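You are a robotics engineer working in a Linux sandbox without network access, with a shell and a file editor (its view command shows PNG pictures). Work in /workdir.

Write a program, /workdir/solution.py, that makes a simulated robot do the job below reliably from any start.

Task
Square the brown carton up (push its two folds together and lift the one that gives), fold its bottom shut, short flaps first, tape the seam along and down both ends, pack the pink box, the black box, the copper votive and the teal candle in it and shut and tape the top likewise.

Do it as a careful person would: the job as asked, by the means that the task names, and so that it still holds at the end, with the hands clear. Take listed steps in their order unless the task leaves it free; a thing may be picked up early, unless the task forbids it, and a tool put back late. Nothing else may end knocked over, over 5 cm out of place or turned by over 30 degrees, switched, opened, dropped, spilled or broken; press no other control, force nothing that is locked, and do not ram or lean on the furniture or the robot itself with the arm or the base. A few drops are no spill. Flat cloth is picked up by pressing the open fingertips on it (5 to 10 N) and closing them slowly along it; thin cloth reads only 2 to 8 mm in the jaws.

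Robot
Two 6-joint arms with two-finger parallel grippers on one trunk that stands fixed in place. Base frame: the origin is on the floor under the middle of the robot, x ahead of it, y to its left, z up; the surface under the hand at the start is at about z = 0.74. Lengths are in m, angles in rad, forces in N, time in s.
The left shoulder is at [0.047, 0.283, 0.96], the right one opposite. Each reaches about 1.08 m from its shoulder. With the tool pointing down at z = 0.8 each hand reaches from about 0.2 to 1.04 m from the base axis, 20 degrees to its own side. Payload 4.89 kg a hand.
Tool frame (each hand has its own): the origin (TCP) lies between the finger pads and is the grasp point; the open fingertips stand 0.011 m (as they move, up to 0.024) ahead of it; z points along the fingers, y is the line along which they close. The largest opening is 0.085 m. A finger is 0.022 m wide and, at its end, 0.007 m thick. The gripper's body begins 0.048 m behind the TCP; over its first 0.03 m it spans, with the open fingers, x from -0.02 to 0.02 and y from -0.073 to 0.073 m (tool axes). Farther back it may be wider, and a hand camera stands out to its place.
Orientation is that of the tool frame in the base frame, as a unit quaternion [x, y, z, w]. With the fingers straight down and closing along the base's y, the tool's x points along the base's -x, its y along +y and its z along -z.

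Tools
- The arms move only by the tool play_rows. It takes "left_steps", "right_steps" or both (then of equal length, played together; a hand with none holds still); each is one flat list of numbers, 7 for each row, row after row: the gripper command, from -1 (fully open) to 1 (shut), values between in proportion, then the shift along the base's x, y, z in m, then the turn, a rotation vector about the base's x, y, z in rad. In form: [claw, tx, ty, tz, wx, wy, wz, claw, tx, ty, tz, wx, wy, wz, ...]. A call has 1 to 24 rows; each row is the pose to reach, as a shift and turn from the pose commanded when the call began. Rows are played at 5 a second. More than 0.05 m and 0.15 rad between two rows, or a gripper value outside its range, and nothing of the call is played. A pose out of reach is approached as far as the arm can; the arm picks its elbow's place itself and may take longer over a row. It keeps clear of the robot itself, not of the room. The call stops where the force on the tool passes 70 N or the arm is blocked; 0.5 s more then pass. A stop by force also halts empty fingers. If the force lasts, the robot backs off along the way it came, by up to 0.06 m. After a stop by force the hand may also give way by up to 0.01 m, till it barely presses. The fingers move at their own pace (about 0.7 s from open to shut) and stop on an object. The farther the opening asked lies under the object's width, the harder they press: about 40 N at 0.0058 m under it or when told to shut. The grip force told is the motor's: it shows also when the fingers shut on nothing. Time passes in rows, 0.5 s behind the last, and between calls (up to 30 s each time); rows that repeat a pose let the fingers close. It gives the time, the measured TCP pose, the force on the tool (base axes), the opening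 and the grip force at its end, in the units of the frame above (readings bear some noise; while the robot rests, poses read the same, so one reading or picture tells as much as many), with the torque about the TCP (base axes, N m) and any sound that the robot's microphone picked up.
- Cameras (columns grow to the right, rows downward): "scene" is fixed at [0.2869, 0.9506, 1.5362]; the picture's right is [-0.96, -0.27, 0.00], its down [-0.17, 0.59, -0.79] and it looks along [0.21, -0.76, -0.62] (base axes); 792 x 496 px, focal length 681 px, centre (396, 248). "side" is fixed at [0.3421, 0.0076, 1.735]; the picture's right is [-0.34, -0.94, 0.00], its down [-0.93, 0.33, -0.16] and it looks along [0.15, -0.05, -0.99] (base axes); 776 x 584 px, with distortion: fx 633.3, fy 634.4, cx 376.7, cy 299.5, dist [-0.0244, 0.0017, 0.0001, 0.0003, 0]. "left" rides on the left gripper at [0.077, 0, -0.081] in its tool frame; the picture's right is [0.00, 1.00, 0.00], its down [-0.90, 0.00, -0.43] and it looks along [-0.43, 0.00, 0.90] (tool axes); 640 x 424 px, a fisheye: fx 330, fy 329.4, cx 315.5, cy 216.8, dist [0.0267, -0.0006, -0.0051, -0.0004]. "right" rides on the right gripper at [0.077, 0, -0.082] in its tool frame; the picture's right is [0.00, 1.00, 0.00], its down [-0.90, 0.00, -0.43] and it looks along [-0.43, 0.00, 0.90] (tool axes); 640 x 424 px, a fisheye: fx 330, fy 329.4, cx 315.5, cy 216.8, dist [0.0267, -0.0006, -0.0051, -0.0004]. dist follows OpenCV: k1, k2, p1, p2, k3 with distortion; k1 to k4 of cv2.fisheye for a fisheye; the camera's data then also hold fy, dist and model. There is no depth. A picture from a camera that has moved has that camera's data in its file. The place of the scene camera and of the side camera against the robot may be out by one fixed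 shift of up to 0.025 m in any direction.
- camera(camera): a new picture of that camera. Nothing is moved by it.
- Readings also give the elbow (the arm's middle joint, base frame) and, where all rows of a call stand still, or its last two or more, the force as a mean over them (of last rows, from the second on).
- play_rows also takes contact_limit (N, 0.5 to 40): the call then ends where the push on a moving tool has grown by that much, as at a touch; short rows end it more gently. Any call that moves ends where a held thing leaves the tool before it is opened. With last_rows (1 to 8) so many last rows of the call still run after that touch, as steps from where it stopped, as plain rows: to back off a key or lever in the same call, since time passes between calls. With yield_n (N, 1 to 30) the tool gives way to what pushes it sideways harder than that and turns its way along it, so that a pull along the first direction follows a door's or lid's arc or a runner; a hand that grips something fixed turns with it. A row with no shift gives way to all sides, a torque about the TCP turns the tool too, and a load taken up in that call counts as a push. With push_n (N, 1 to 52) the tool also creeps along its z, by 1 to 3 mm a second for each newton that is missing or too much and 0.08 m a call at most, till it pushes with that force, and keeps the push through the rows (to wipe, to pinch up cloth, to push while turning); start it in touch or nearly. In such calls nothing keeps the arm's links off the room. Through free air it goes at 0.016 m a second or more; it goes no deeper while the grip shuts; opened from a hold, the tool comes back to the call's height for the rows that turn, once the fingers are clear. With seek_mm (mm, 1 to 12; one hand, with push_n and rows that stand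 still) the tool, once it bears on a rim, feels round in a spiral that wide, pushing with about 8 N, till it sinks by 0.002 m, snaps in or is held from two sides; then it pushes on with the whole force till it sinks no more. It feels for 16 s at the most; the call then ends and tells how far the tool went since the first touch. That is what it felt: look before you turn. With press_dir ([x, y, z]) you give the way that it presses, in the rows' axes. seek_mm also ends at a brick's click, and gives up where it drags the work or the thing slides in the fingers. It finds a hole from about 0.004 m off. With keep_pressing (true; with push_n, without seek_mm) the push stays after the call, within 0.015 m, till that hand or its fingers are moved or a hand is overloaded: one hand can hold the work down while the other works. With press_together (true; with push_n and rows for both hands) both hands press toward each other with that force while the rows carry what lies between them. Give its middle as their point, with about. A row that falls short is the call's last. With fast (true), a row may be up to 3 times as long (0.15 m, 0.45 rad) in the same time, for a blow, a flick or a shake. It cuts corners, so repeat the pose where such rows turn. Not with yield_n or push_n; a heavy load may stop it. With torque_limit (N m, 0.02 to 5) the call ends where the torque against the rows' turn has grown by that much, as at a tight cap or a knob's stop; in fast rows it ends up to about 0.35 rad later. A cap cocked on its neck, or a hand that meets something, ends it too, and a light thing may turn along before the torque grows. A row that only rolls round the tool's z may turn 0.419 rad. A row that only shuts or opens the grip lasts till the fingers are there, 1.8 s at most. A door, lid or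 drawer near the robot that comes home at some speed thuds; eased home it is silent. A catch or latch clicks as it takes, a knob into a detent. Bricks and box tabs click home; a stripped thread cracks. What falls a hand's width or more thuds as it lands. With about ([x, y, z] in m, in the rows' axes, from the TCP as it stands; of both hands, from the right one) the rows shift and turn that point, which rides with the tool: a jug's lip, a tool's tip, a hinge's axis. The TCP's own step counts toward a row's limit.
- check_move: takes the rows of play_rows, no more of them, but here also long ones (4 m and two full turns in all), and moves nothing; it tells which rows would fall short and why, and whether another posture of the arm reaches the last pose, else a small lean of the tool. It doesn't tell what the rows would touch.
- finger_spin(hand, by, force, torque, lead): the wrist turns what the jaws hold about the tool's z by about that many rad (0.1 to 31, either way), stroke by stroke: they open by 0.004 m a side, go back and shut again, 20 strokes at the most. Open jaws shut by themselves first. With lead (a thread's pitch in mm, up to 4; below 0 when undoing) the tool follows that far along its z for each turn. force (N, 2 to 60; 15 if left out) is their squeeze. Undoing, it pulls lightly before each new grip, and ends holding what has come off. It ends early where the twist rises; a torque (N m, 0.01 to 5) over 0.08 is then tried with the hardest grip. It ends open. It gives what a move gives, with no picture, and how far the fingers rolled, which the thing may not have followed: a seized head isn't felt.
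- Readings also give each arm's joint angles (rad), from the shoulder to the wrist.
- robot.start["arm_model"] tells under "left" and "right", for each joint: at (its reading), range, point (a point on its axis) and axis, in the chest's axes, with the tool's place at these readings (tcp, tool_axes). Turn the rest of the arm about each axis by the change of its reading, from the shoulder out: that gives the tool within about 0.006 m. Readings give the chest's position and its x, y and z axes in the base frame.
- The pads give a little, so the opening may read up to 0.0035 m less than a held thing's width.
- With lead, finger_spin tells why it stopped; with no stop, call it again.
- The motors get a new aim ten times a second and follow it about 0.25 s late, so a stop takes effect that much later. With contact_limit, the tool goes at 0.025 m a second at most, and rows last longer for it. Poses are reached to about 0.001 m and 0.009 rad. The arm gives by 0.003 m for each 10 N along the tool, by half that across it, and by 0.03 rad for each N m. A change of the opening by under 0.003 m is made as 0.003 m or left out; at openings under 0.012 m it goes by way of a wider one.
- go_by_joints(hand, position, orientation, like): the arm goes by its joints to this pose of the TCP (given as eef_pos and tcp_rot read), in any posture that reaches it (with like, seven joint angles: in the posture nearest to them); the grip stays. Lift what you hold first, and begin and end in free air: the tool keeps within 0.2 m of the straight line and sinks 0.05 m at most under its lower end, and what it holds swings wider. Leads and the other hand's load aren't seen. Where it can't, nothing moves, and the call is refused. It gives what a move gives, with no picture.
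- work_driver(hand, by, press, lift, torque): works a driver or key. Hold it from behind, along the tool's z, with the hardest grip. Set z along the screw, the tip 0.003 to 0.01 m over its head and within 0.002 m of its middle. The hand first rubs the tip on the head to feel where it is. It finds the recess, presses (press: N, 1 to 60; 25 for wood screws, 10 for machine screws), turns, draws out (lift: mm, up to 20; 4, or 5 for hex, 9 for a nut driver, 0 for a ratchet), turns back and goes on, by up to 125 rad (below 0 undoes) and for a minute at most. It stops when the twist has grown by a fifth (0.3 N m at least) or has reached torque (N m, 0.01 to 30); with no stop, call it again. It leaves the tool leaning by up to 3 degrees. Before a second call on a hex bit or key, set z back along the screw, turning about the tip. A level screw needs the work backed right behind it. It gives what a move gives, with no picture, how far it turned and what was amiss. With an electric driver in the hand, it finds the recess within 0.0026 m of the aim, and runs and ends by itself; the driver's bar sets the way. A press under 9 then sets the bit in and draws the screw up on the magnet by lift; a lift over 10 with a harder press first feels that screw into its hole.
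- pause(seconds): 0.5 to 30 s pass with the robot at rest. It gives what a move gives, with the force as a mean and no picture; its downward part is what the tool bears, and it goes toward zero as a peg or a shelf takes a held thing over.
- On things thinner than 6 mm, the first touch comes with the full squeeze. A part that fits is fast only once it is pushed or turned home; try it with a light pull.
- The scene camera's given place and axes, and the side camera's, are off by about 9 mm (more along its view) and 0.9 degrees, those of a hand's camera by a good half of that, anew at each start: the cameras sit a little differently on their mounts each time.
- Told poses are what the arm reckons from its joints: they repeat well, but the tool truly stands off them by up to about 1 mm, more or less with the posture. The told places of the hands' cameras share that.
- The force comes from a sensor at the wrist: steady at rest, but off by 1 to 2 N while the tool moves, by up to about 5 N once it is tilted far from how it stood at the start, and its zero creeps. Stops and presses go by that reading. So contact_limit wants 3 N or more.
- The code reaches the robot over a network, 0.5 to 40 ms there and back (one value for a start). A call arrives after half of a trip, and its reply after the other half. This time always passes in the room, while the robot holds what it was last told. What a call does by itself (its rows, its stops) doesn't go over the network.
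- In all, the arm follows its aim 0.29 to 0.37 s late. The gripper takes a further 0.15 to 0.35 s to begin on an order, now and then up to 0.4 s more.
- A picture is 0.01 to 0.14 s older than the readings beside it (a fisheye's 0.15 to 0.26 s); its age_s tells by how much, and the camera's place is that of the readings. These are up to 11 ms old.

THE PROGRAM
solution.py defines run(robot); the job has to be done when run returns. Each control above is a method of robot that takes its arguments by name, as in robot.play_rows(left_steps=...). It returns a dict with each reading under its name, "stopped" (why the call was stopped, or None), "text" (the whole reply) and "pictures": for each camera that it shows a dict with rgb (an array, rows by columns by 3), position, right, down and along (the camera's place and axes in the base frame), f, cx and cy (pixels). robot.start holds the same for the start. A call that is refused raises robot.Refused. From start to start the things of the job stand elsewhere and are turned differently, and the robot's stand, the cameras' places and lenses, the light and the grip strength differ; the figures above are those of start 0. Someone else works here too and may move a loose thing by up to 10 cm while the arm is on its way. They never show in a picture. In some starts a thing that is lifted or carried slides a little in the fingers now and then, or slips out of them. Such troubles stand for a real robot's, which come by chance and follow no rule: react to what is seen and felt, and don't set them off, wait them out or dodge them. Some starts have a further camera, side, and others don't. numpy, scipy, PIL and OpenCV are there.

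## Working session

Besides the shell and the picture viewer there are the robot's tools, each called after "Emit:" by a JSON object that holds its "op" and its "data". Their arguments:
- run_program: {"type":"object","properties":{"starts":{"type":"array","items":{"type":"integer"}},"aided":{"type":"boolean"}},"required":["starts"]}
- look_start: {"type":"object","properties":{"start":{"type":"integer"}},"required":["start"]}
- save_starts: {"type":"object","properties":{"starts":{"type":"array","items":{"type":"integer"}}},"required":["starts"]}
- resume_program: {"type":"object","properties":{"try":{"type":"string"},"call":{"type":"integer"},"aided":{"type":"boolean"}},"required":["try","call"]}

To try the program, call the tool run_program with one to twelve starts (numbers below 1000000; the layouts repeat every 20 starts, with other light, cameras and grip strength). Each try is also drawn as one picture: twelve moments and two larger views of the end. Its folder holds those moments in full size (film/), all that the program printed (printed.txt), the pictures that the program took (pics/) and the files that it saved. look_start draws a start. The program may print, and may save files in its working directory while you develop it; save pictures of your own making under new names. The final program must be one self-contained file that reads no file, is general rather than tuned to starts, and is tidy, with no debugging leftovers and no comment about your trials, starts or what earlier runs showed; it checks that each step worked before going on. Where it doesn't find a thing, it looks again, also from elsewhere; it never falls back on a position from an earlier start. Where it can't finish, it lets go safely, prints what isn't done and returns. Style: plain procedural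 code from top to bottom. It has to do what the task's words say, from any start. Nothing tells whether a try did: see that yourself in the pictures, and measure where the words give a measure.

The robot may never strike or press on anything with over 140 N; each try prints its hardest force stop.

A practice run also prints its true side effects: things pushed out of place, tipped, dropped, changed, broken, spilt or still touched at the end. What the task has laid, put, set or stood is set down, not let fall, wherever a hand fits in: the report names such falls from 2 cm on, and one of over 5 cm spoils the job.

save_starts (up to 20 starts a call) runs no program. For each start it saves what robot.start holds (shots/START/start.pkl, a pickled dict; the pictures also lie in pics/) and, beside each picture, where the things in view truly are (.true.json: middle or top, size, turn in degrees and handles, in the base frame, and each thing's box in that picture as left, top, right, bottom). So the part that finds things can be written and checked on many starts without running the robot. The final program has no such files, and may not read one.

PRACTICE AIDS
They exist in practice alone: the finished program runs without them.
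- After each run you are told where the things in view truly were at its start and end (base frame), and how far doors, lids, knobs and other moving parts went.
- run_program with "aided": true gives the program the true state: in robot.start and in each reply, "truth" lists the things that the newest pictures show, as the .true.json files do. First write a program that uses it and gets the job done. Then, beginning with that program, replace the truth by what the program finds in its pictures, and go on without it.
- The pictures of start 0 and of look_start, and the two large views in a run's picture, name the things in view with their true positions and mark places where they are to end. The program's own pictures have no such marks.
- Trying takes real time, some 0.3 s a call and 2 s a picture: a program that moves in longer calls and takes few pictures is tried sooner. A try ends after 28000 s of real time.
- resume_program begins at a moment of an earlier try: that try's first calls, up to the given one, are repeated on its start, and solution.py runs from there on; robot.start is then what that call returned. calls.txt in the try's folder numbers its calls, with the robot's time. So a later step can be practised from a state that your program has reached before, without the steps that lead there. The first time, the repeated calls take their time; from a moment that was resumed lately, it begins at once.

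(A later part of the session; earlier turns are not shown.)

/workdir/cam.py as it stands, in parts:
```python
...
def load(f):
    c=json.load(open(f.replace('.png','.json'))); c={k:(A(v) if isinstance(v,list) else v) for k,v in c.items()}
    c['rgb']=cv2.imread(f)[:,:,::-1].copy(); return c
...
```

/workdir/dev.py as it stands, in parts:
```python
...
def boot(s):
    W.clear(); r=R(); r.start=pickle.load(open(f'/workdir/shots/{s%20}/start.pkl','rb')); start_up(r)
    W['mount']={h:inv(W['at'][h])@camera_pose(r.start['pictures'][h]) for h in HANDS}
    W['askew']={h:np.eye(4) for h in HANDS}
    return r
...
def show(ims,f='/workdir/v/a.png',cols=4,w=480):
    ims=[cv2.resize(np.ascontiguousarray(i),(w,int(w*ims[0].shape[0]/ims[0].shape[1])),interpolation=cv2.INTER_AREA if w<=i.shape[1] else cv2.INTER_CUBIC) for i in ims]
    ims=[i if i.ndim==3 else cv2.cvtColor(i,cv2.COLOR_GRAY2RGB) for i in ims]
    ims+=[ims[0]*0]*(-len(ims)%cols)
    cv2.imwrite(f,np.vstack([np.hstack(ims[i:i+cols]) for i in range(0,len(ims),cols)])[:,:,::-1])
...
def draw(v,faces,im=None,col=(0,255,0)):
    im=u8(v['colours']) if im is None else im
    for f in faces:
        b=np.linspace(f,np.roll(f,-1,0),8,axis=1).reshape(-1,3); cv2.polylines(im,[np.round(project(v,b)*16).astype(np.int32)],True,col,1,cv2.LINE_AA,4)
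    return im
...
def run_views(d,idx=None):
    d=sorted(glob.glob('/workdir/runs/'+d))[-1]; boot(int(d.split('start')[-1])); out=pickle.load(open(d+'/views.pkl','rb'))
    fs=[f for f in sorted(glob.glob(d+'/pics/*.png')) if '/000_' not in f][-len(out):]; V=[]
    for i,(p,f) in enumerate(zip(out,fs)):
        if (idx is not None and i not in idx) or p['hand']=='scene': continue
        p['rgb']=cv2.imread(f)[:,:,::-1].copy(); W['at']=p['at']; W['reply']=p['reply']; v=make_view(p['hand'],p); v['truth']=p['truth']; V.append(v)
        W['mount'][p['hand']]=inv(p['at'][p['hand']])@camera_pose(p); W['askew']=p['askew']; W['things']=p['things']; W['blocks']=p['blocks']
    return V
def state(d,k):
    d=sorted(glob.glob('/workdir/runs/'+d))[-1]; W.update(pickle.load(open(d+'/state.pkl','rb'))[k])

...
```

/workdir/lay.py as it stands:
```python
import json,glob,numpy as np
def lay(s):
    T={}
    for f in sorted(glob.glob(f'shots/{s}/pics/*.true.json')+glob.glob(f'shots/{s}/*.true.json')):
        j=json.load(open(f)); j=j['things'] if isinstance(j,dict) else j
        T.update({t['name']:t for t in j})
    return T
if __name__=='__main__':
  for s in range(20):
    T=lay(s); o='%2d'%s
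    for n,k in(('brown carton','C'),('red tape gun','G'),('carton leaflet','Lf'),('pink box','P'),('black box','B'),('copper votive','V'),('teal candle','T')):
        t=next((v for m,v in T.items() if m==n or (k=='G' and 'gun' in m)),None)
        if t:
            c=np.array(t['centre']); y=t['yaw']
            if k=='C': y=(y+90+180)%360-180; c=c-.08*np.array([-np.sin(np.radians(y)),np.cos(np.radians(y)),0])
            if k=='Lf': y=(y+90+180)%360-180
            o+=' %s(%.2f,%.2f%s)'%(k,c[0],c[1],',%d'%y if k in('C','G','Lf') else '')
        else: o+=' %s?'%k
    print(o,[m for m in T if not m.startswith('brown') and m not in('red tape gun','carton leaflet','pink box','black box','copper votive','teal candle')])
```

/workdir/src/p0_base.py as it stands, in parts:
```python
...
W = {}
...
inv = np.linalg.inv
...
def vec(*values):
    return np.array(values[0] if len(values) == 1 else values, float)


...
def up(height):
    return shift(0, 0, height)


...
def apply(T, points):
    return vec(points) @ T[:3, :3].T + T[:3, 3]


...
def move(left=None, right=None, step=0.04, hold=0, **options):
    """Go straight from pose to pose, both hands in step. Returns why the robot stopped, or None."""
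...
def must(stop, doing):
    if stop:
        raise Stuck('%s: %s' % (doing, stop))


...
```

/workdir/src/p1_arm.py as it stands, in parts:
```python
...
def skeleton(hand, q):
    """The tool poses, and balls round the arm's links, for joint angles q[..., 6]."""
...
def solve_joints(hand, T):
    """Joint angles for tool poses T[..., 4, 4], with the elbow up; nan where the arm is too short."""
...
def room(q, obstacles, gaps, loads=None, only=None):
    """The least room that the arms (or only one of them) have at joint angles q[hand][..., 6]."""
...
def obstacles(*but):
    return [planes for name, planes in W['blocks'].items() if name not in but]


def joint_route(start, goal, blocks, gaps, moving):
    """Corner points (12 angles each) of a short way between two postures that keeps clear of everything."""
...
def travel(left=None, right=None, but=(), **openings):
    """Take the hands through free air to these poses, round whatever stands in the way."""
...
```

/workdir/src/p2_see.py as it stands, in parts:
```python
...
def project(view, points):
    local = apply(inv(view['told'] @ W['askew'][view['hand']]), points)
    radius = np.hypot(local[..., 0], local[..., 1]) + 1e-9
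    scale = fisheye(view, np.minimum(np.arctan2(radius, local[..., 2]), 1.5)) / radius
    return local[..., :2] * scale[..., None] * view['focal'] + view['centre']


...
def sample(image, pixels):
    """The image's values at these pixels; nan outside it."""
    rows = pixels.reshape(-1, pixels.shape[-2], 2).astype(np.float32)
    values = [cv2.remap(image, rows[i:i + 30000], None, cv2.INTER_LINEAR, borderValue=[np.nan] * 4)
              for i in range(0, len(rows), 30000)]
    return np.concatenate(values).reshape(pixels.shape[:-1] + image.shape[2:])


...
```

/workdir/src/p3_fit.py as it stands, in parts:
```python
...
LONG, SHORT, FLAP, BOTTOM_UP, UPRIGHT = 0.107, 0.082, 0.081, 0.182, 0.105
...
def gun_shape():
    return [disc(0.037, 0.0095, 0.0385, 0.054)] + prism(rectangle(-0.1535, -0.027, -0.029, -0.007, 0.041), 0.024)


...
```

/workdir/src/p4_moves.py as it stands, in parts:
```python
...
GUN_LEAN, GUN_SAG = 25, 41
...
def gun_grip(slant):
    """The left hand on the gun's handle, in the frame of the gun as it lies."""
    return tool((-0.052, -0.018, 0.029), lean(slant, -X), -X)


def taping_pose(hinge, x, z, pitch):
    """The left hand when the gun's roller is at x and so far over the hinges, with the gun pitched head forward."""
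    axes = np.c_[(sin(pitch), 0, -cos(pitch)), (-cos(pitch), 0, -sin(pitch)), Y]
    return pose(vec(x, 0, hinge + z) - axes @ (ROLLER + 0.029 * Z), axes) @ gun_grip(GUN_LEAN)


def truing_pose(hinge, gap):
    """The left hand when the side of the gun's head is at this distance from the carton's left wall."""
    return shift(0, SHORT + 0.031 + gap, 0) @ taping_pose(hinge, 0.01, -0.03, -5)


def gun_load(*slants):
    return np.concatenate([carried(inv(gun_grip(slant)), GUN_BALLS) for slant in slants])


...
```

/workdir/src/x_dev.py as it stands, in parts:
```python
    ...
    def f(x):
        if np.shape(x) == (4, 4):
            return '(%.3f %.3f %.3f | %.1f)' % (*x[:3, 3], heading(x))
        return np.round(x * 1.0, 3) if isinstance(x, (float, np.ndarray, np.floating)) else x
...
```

```bash
cd /workdir && ./lg 039_start2 9 | sed -E 's/r\[[^]]*\] F[^ ]* o[0-9g]*//; s/ [bflr][bt]f=[0-9]+//g' | tail -32 | grep -v "pic.*left *$" | cut -c1-140; python3 - <<'EOF'
exec(open('/workdir/dev.py').read())
fs=sorted(glob.glob('runs/039_start2/pics/*_scene.png'))[-11:-1]; fl=sorted(glob.glob('runs/039_start2/pics/*_left.png'))[-10:]
j=json.load(open(fs[0][:-3]+'json')); print(j.keys())
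Rm=np.c_[j['right'],j['down'],j['along']]; p=(vec(.39,.05,.82)-j['position'])@Rm; uv=p[:2]/p[2]*j['f']+(j['cx'],j['cy'])
ims=[cv2.getRectSubPix(cv2.imread(fs[i])[:,:,::-1].copy(),(150,110),tuple(map(float,uv))) for i in (0,3,4,9)]
show(ims,cols=2,w=520)
EOF
```

```text
 572.2 l[296,7,1033] F-2,0,-4 o22g40 
 574.0 l[305,11,976] F-2,0,-4 o22g40  G [ 3. -0. 1.] -0.5 -0.1  >> [0.463,0.175,0.792] 24.0 90 G [ 3. -0. 1.] -0.5 -0.1 
574.0 pic 2 left [0.463,0.175,0.792] 24.0 90 lw=87
 575.5 l[314,15,977] F-2,0,-4 o22g40  G [ 2. -0. -0.] -0.5 -0.1  G [ 2. -0. -0.] -0.5 -0.1 
 576.8 l[319,18,976] F-5,-2,-4 o22g40  G [ 3. -0. 1.] 0.1 -0.1  G [ 3. -0. 1.] 0.1 -0.1 
 578.1 l[321,19,976] F-6,-2,-4 o22g40 heard: rip G [ 3. -0. 0.] -0.3 0.4  G [ 3. -0. 0.] -0.3 0.4 
 579.4 l[324,20,977] F-7,-3,-3 o23g40 heard: snap,rip G [ 2. -0. 1.] -0.5 0.7  G [ 2. -0. 1.] -0.5 0.7 
 580.9 l[324,20,983] F-6,-2,-5 o23g40 heard: snap,rip G [ 2. -0. 1.] -0.5 0.8  G [ 2. -0. 1.] -0.5 0.8 
 582.4 l[324,19,993] F-6,-2,-5 o23g40 heard: rip G [ 3. 0. -0.] -0.6 0.9  G [ 3. 0. -0.] -0.6 0.9 
 583.9 l[324,20,1003] F-6,-2,-5 o23g40  G [3. 1. 1.] -0.6 0.8  >> G [3. 1. 1.] -0.6 0.8 
 585.4 l[323,20,1013] F-6,-2,-5 o23g40 heard: rip G [ 3. -0. 0.] -0.6 0.9  G [ 3. -0. 0.] -0.6 0.9 
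 587.0 l[324,19,1027] F-6,-1,-4 o23g40  G [2. 0. 0.] -0.5 1.0  G [2. 0. 0.] -0.5 1.0 
 587.0 Traceback (most recent call last):
 File "solution.py",line 1887,in run
 step()
 File "solution.py",line 1789,in <lambda>
 ('tape its top',lambda: tape_seam(UPRIGHT))]
 File "solution.py",line 1722,in tape_seam
 whole = lay_tape(hinge)
 File "solution.py",line 1910,in lay_tape
 raise SystemExit
SystemExit
 G [2. 0. 0.] -0.5 1.0  G [2. 0. 0.] -0.5 1.0 
dict_keys(['position', 'right', 'down', 'along', 'f', 'cx', 'cy', 'age_s'])
```

View /workdir/v/a.png

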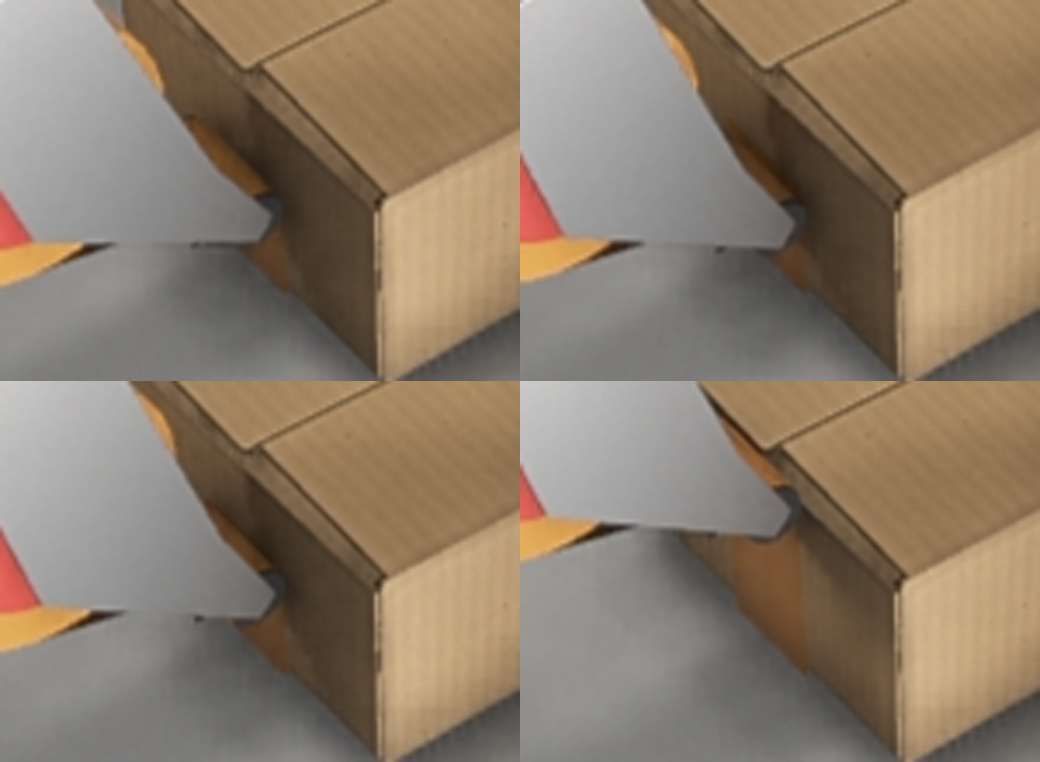

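```bash
cd /workdir && cat > rect.py <<'EOF'
exec(open('/workdir/dev.py').read())
def wall(v,T,side,H):
    y,z=np.meshgrid(np.linspace(-.06,.06,121),np.linspace(H+.01,-.005,int((H+.015)*1000)+1))
    P=apply(T,np.stack([np.full_like(y,side*(LONG+.0018)),y,z],-1))
    im=cv2.remap(v['raw'],project(v,P).astype(np.float32),None,cv2.INTER_CUBIC)
    im=cv2.resize(im,None,fx=2,fy=2); im=np.clip(im*1.4,0,255).astype(np.uint8)
    for k in range(0,int(H*100)+1): r=int((H+.01-k*.01)*2000); cv2.line(im,(0,r),(14 if k%5 else 30,r),(255,255,255),1)
    return im
if __name__=='__main__':
  ims=[]
  for d,k in [a.split(':') for a in sys.argv[1:]]:
    k=int(k); V=run_views(d); st=pickle.load(open(glob.glob('runs/'+d)[0]+'/state.pkl','rb')); S=st[k]; T=S['things']['carton']; t=S['reply']['time']
    out=[p for p in pickle.load(open(glob.glob('runs/'+d)[0]+'/views.pkl','rb')) if p['hand']!='scene']
    W['askew']=S['askew']
    for v,p in zip(V,out):
        if abs(p['t']-t)<.1: ims.append(wall(v,T,-1,.105))
  show(ims,cols=min(len(ims),6),w=242)
EOF
python3 rect.py 038_start0:6 038_start2:6 038_start10:6 038_start9:6 038_start0:10 036_start1:10
```

```text
(no output)
```

View /workdir/v/a.png

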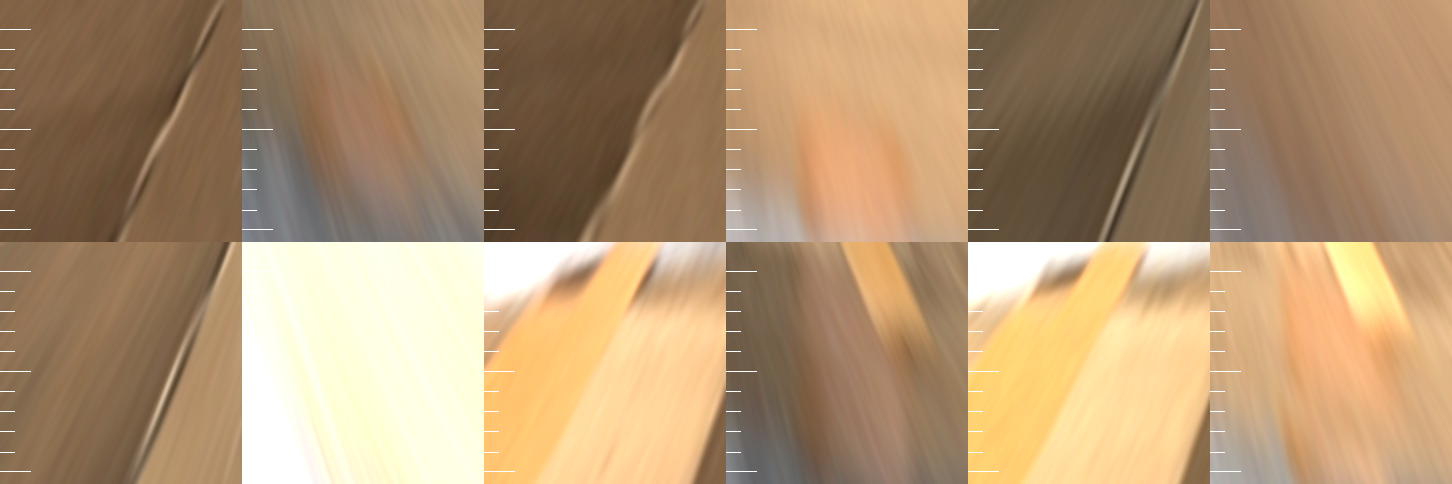

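```bash
cd /workdir && cat > rect2.py <<'EOF'
exec(open('/workdir/dev.py').read())
def wall(f,T,side=-1,H=.105):
    j=json.load(open(f[:-3]+'json')); Rm=np.c_[j['right'],j['down'],j['along']]
    y,z=np.meshgrid(np.linspace(.1,-.1,401),np.linspace(H+.025,-.025,int((H+.05)*2000)+1))
    p=(apply(T,np.stack([np.full_like(y,side*(LONG+.0018)),y,z],-1))-j['position'])@Rm; uv=p[...,:2]/p[...,2:]*j['f']+(j['cx'],j['cy'])
    im=cv2.remap(cv2.imread(f)[:,:,::-1].copy(),uv.astype(np.float32),None,cv2.INTER_CUBIC); im=np.clip(im*1.5,0,255).astype(np.uint8)
    for k in range(0,16): cv2.line(im,(0,k*20),(14,k*20),(255,255,255),1)
    return im
ims=[]
for a in sys.argv[1:]:
    d,i=a.split(':'); d=glob.glob('runs/'+d)[0]; st=pickle.load(open(d+'/state.pkl','rb')); T=st[max(st)]['things']['carton']
    ims.append(wall(sorted(glob.glob(d+'/pics/*_scene.png'))[int(i)],T))
show(ims,cols=3,w=401)
EOF
python3 rect2.py 039_start2:3 038_start0:-1 036_start1:-1 038_start9:-1 038_start2:-1 038_start10:-1
```

```text
(no output)
```

View /workdir/v/a.png

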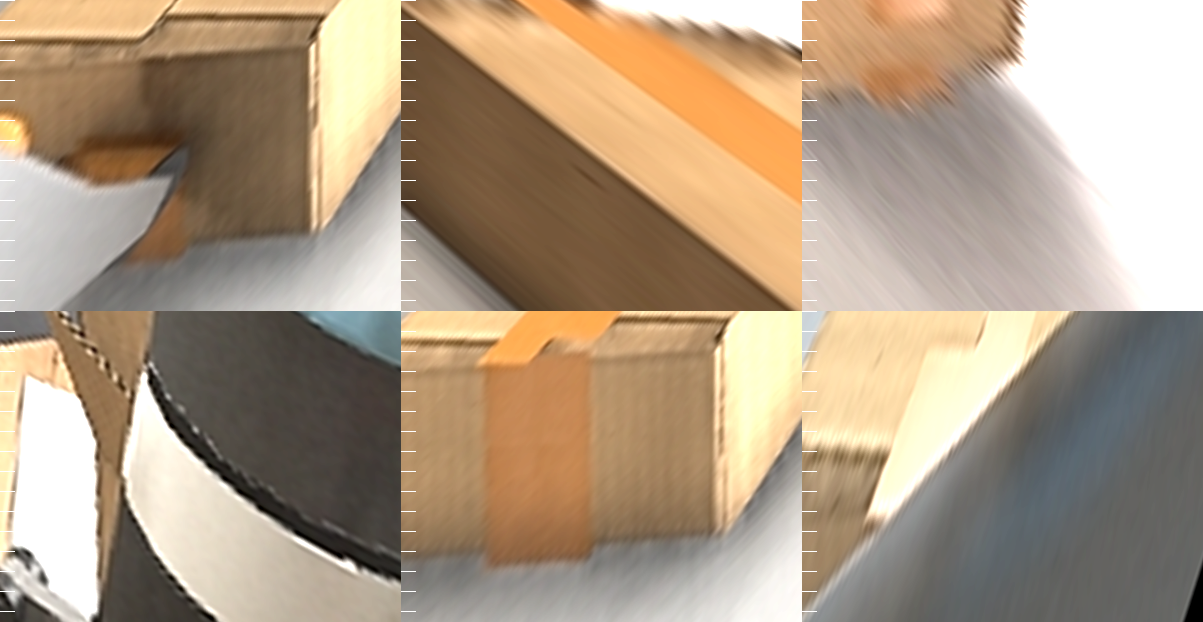

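```bash
cd /workdir && cat > leaf.py <<'EOF'
exec(open('/workdir/dev.py').read())
best=None
for d in ('038_start10','038_start4','038_start2'):
  V=run_views(d); T=W['things']['leaflet']
  u,w=np.meshgrid(np.linspace(.21,-.21,840),np.linspace(1,0,650))
  P=apply(T,np.stack([-.0965+.193*w,u,.002+.263*w],-1))
  for v in V:
    uv=project(v,P[::20,::20]); ok=np.isfinite(sample(v['colours'],uv)).all(-1).mean(); a=cv2.contourArea(uv[[0,0,-1,-1],[0,-1,-1,0]].astype(np.float32))*ok**6
    if best is None or a>best[0]: best=(a,cv2.remap(v['raw'],project(v,P).astype(np.float32),None,cv2.INTER_CUBIC))
show([best[1]],cols=1,w=840)
EOF
python3 leaf.py
```

```text
(no output)
```

View /workdir/v/a.png

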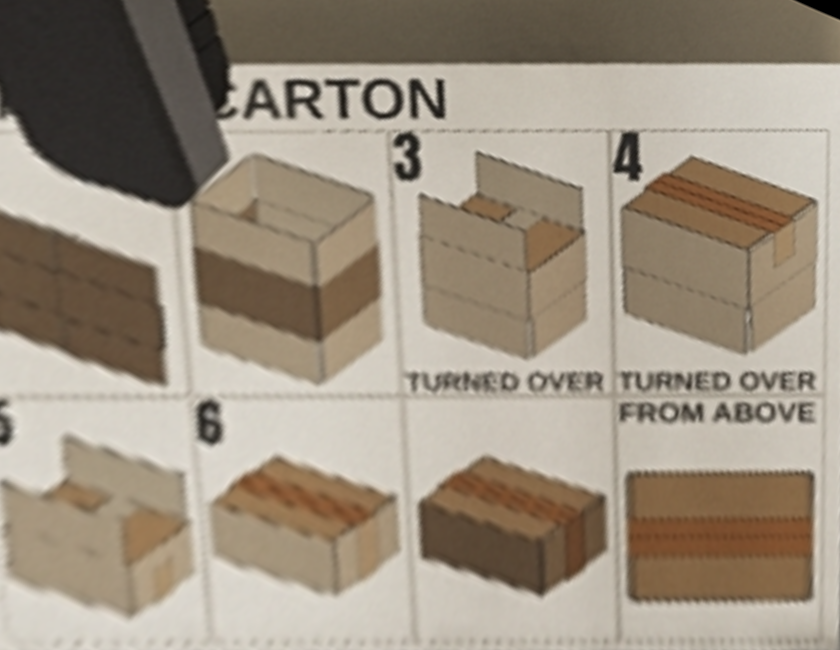

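```bash
cd /workdir && cat > e_t.py <<'EOF'

def lay_tape(hinge):
    frame = W['things']['carton']
    def roll(*points, step=0.006):
        must(move(left=[frame @ taping_pose(hinge, *point) for point in points], step=step, hold=2), 'taping')
    travel(left=frame @ taping_pose(hinge, -0.2, 0.08, 15))
    W['robot'].camera(camera='scene')
    travel(left=frame @ taping_pose(hinge, -0.145, 0.01, 15))
    roll((-0.135, -0.036, 15), step=0.015)
    for x in (-0.125, -0.119, -0.116, -0.113):
        roll((x, -0.036, 15))
    for z in (-0.03, -0.02, -0.01, 0.004):
        roll((-0.113, z, 15))
    W['robot'].camera(camera='scene')
    raise SystemExit
EOF
EXP=e_t.py ./mk 9 038_start2 9
```

```text
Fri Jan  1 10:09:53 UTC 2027
resume 038_start2 call ['228', '538.1', 's', 'play_rows']
```

Emit:
{"op": "resume_program", "data": {"try": "038_start2", "call": 228}}

```text
start 2: the program ran to its end; ended at 588 s after 31 calls; force stops 0; side effects: carton back top is still touched; carton front top is still touched; tape gun is still touched; picture: runs/040_start2/film.png
truly, at the start (base frame, m): brown carton middle [0.486, 0.236, 0.742], turned -76.0 degrees; pink box middle [0.396, -0.12, 0.763], turned -102.0 degrees; brown carton inside top [0.443, 0.225, 0.823], turned -76.0 degrees; black box middle [0.608, -0.044, 0.757], turned 19.0 degrees; copper votive middle [0.309, -0.079, 0.771], turned 149.0 degrees; teal candle middle [0.306, -0.25, 0.773], turned 167.0 degrees; red tape gun middle [0.473, 0.454, 0.769], turned 3.0 degrees; brown carton right wall middle [0.531, 0.056, 0.745], turned to 2.0 degrees (shut 90.0, open 0.0); brown carton left top flap middle [0.565, 0.281, 0.748], turned to 0.0 degrees (shut 90.0, open 0.0); brown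 carton back wall middle [0.525, 0.081, 0.751], turned to 178.0 degrees (shut 90.0, open 0.0); brown carton right bottom flap middle [0.446, 0.035, 0.745], turned to -0.0 degrees (shut 90.0, open 0.0); brown carton back bottom flap middle [0.436, 0.058, 0.751], turned to 0.0 degrees (shut 90.0, open 0.0); brown carton right top flap middle [0.616, 0.078, 0.745], turned to -0.0 degrees (shut 90.0, open 0.0); brown carton back top flap middle [0.613, 0.103, 0.751], turned to 0.0 degrees (shut 90.0, open 0.0); carton leaflet middle [0.82, 0.023, 0.873], turned -88.0 degrees; brown carton front top flap middle [0.575, 0.258, 0.742], turned to 0.0 degrees (shut 90.0, open 0.0)
truly, at the end (base frame, m): brown carton middle [0.464, 0.175, 0.792], turned 24.0 degrees; pink box middle [0.521, 0.142, 0.77], turned -65.0 degrees; brown carton inside top [0.497, 0.1, 0.748], turned 24.0 degrees; black box middle [0.481, 0.059, 0.764], turned 115.0 degrees; brown carton right top flap middle [0.561, 0.128, 0.839], turned to 89.7 degrees (shut 90.0, open 0.0); brown carton back top flap middle [0.52, 0.066, 0.843], turned to 90.0 degrees (shut 90.0, open 0.0); brown carton right wall middle [0.598, 0.146, 0.792], turned to 87.6 degrees (shut 90.0, open 0.0); red tape gun middle [0.323, 0.01, 0.968], turned -16.0 degrees; brown carton front top flap middle [0.48, 0.138, 0.843], turned to 90.0 degrees (shut 90.0, open 0.0); brown carton back wall middle [0.537, 0.028, 0.792], turned to 92.4 degrees (shut 90.0, open 0.0); brown carton left top flap middle [0.439, 0.076, 0.839], turned to 89.7 degrees (shut 90.0, open 0.0); brown carton back bottom flap middle [0.52, 0.066, 0.742], turned to 90.0 degrees (shut 90.0, open 0.0); brown carton front bottom flap middle [0.48, 0.138, 0.742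], turned to 90.0 degrees (shut 90.0, open 0.0); brown carton left wall middle [0.403, 0.058, 0.792], turned to 87.6 degrees (shut 90.0, open 0.0); carton leaflet middle [0.82, 0.023, 0.873], turned -88.0 degrees
truly, parts that move: brown carton right wall turns from 90 (shut) to 0 (open) degrees: 2 at the start, 2 to 87.6 on the way, 87.6 at the end; brown carton left top flap turns from 90 (shut) to 0 (open) degrees: 0 at the start, 0 to 89.7 on the way, 89.7 at the end; brown carton back wall turns from 90 (shut) to 0 (open) degrees: 178 at the start, 92.4 to 178 on the way, 92.4 at the end; brown carton right bottom flap turns from 90 (shut) to 0 (open) degrees: -0 at the start, -0 to -0 on the way, -0 at the end; brown carton back bottom flap turns from 90 (shut) to 0 (open) degrees: 0 at the start, 0 to 90 on the way, 90 at the end; brown carton right top flap turns from 90 (shut) to 0 (open) degrees: -0 at the start, -0 to 89.7 on the way, 89.7 at the end; brown carton back top flap turns from 90 (shut) to 0 (open) degrees: 0 at the start, 0 to 90 on the way, 90 at the end; brown carton front top flap turns from 90 (shut) to 0 (open) degrees: 0 at the start, 0 to 90 on the way, 90 at the end
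FAILED 9 tape its top SystemExit() t=588
```

```bash
cd /workdir && ./lg 040_start2 9 | sed -E 's/r\[[^]]*\] F[^ ]* o[0-9g]*//; s/ [bflr][bt]f=[0-9]+//g' | grep -v "pic.*left *$" | tail -20 | head -11| cut -c1-140; python3 rect2.py 040_start2:-3 040_start2:-2
```

```text
 577.3 l[305,11,988] F-2,0,-3 o22g40 
 578.7 l[314,16,987] F-2,0,-4 o22g40 
 580.0 l[319,17,986] F-6,-1,-4 o22g40 
 581.2 l[321,18,987] F-7,-2,-4 o22g40 
 582.4 l[324,19,987] F-7,-3,-4 o23g40 
 583.7 l[324,19,992] F-7,-2,-4 o23g40 
 585.1 l[324,20,1003] F-6,-2,-5 o23g40 
 586.6 l[324,20,1012] F-7,-2,-5 o23g40 
 588.2 l[324,19,1026] F-7,-2,-5 o23g40 
 588.2 Traceback (most recent call last):
 File "solution.py",line 1887,in run
```

View /workdir/v/a.png

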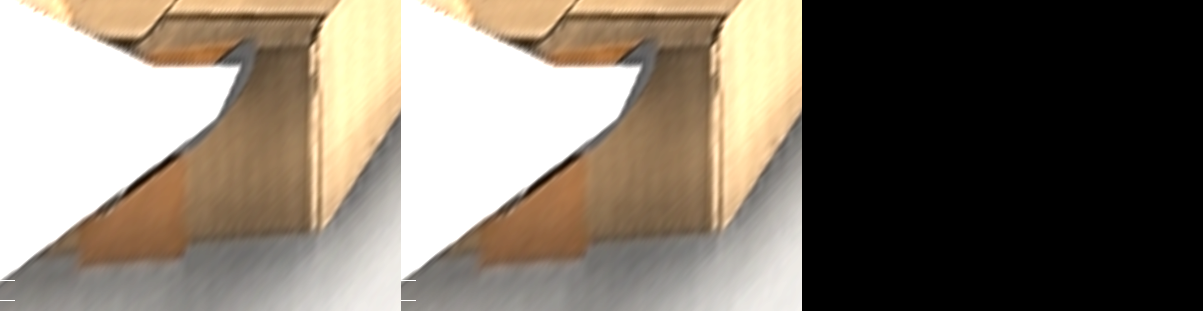

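```bash
cd /workdir && ls runs/040_start2/pics | tr '\n' ' '; tail -22 runs/040_start2/log.txt | head -12 | cut -c1-200; python3 rect2.py 040_start2:-4 039_start2:-2 040_start2:-2
```

```text
272_left.json 272_left.png 289_scene.json 289_scene.png 300_scene.json 300_scene.png 301_scene.json 301_scene.png 302_scene.json 302_scene.png  581.2    . l[321, 18, 987] F[-6.6, -2.4, -3.6] o22g40 r[561, 128, 866] F[0.6, -0.1, 10.1] o61g3 
 582.4    . l[324, 19, 987] F[-7.2, -2.9, -3.6] o23g40 r[562, 128, 866] F[0.9, 0.2, 10.0] o61g2 
 583.7    . l[324, 19, 992] F[-6.9, -2.0, -4.2] o23g40 r[562, 128, 866] F[1.0, 0.0, 9.7] o61g3 
 585.1    . l[324, 20, 1003] F[-6.4, -2.2, -4.6] o23g40 r[562, 128, 866] F[1.1, -0.2, 9.9] o61g3 
 586.6    . l[324, 20, 1012] F[-7.0, -2.0, -5.3] o23g40 r[562, 128, 866] F[1.1, -0.1, 9.7] o61g2 
 588.2    . l[324, 19, 1026] F[-6.7, -1.6, -4.6] o23g40 r[562, 128, 866] F[1.0, 0.1, 9.7] o61g2 
 588.2   pic 2 scene
 588.2 Traceback (most recent call last):
  File "solution.py", line 1887, in run
    step()
    ~~~~^^
  File "solution.py", line 1789, in <lambda>
```

View /workdir/v/a.png

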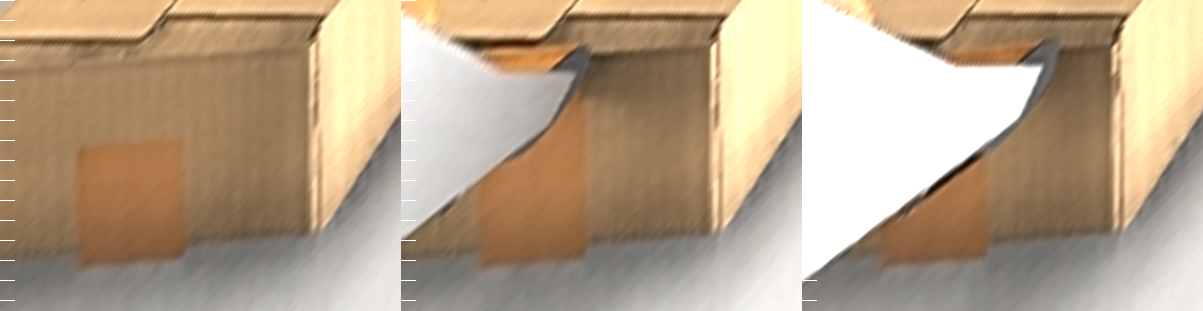

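```bash
cd /workdir && for r in 039 040; do ./lg ${r}_start2 9 | sed -E 's/r\[[^]]*\] F[^ ]* o[0-9g]*//; s/ [bflr][bt]f=[0-9]+//g' | grep -v "pic" | sed -n '3,17p' | cut -c1-60 | tr '\n' ';'; echo; done; python3 - <<'EOF'
exec(open('/workdir/dev.py').read())
V=run_views('039_start2'); out=[p for p in pickle.load(open('runs/039_start2/views.pkl','rb')) if p['hand']!='scene']
ims=[]
for i in (1,9):
    v=V[i]; G=out[i]['at']['left']@inv(gun_grip(GUN_LEAN))
    ims.append(draw(v,[apply(G,f) for f in gun_shape()],v['raw'].copy()))
show(ims,cols=2,w=640)
EOF
```

```text
 542.4 l[407,433,878] F1,0,-1 o60 ; 542.4 gun [0.476 0.455 3.467] 0.825 0.793; 543.8 l[413,434,812] F1,1,-1 o60 ; 546.2 l[424,435,769] F0,0,-1 o60 ; 548.2 l[424,435,769] F1,0,-1 o22g8 ; 550.5 l[425,435,820] F1,0,-4 o22g8 ; 552.3 ; 554.4 l[424,435,939] F0,-1,-7 o23g41 ; 555.6 l[425,434,939] F2,0,-6 o23g40 ; 556.9 ; 558.1 ; 563.0 l[421,266,1011] F-2,1,-3 o23g41 ; 565.6 l[450,202,1010] F-2,2,-3 o22g40 ; 566.8 l[440,224,1071] F-2,0,-4 o22g40 ; 572.2 l[296,7,1033] F-2,0,-4 o22g40 ;
 542.4 l[407,433,877] F1,0,-1 o60 ; 542.4 gun [0.476 0.455 3.467] 0.828 0.793; 543.7 l[413,434,813] F1,0,-1 o60 ; 546.1 l[425,434,769] F1,0,0 o60 ; 548.2 l[425,434,769] F1,0,-1 o22g8 ; 550.4 l[424,434,821] F1,0,-5 o22g8 ; 552.3 ; 554.5 l[425,434,939] F1,-1,-6 o23g41 ; 555.8 ; 557.0 ; 558.2 ; 559.5 ; 560.7 ; 565.6 l[421,266,1010] F-2,0,-4 o22g41 ; 568.2 l[451,202,1011] F-2,1,-3 o22g40 ;
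```

View /workdir/v/a.png

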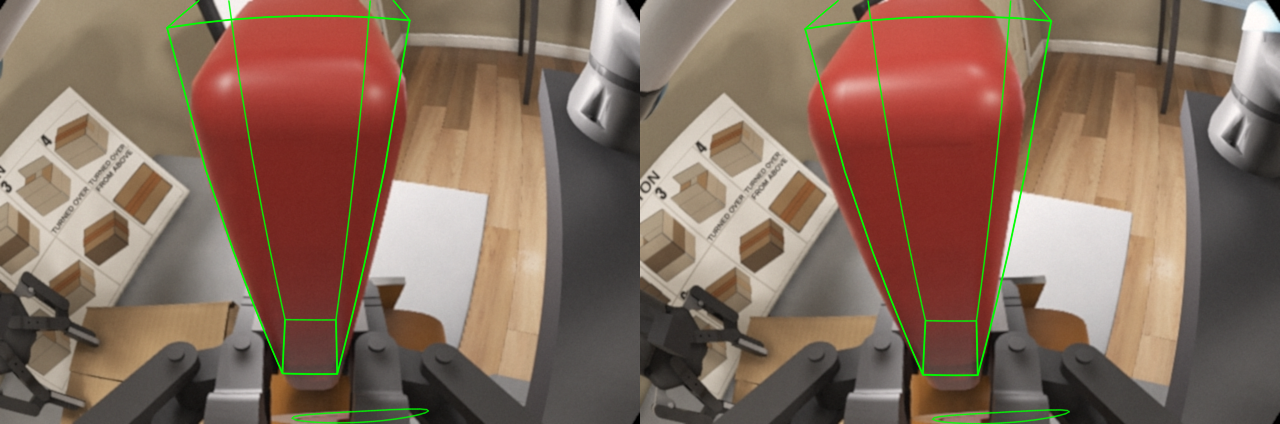

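```bash
cd /workdir && ./lg 040_start2 9 | sed -E 's/r\[[^]]*\] F[^ ]* o[0-9g]*//; s/ [bflr][bt]f=[0-9]+//g' | sed -n '18,26p' | cut -c1-80; python3 - <<'EOF'
exec(open('/workdir/dev.py').read())
boot(2); state('038_start2',9); F=W['things']['carton']; W['load']['left']=gun_load(GUN_LEAN); del W['blocks']['gun']
P=[F@up(0.06)@truing_pose(UPRIGHT,.025),F@taping_pose(UPRIGHT,-.2,.08,15),F@taping_pose(UPRIGHT,-.145,.01,15)]
qr=solve_joints('right',W['aim']['right'])
for a,b in ((0,1),(1,2),(0,2)):
    c=joint_route(np.r_[solve_joints('left',P[a]),qr],np.r_[solve_joints('left',P[b]),qr],obstacles(),{'left':.022,'right':.06},np.repeat([True,False],6))
    fine=np.concatenate([np.linspace(x,y,6) for x,y in zip(c,c[1:])]); T=skeleton('left',fine[:,:6])[0]; G=T@inv(gun_grip(GUN_LEAN))
    print(a,b,'side tilt',np.degrees(np.arcsin(G[:,2,2])).round(), 'room',(room({'left':fine[:,:6],'right':fine[:,6:]},obstacles(),{'left':.022,'right':.06},W['load'],'left')*1000).round())
EOF
```

```text
 568.2 l[451,202,1011] F-2,1,-3 o22g40 
 569.4 l[441,224,1071] F-2,0,-4 o22g40 
 573.8 l[246,-16,1103] F-1,3,-3 o22g40  the right upper arm leant on something,u
 575.4 l[296,7,1034] F-2,0,-4 o22g40 
 577.3 l[305,11,988] F-2,0,-3 o22g40 
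 578.7 l[314,16,987] F-2,0,-4 o22g40 
 580.0 l[319,17,986] F-6,-1,-4 o22g40 
 581.2 l[321,18,987] F-7,-2,-4 o22g40 
 582.4 l[324,19,987] F-7,-3,-4 o23g40 
0 1 side tilt [-0.  4.  7. 10. 11. 11. 11. 11.  9.  5.  1. -4. -4. -3. -2. -1. -1.  0.] room [ 24.  37.  65.  62.  60.  72.  72.  72.  69.  66.  66.  55.  55.  43.  20.  -2. -19. -26.]
1 2 side tilt [ 0.  0.  0.  0.  0.  0.  0.  0.  0.  0.  0.  0.  0.  0.  0.  0.  0. -0.] room [-26. -25. -23. -21. -18. -15. -15. -11.  -7.  -3.   1.   5.   5.  10.  14.  19.  24.  20.]
0 2 side tilt [-0. -0. -0. -0. -1. -1. -1.  2.  3.  1. -3. -9. -9. -8. -6. -4. -2. -0.] room [24. 40. 52. 47. 53. 48. 48. 58. 45. 37. 43. 43. 43. 48. 38. 26. 22. 20.]
```

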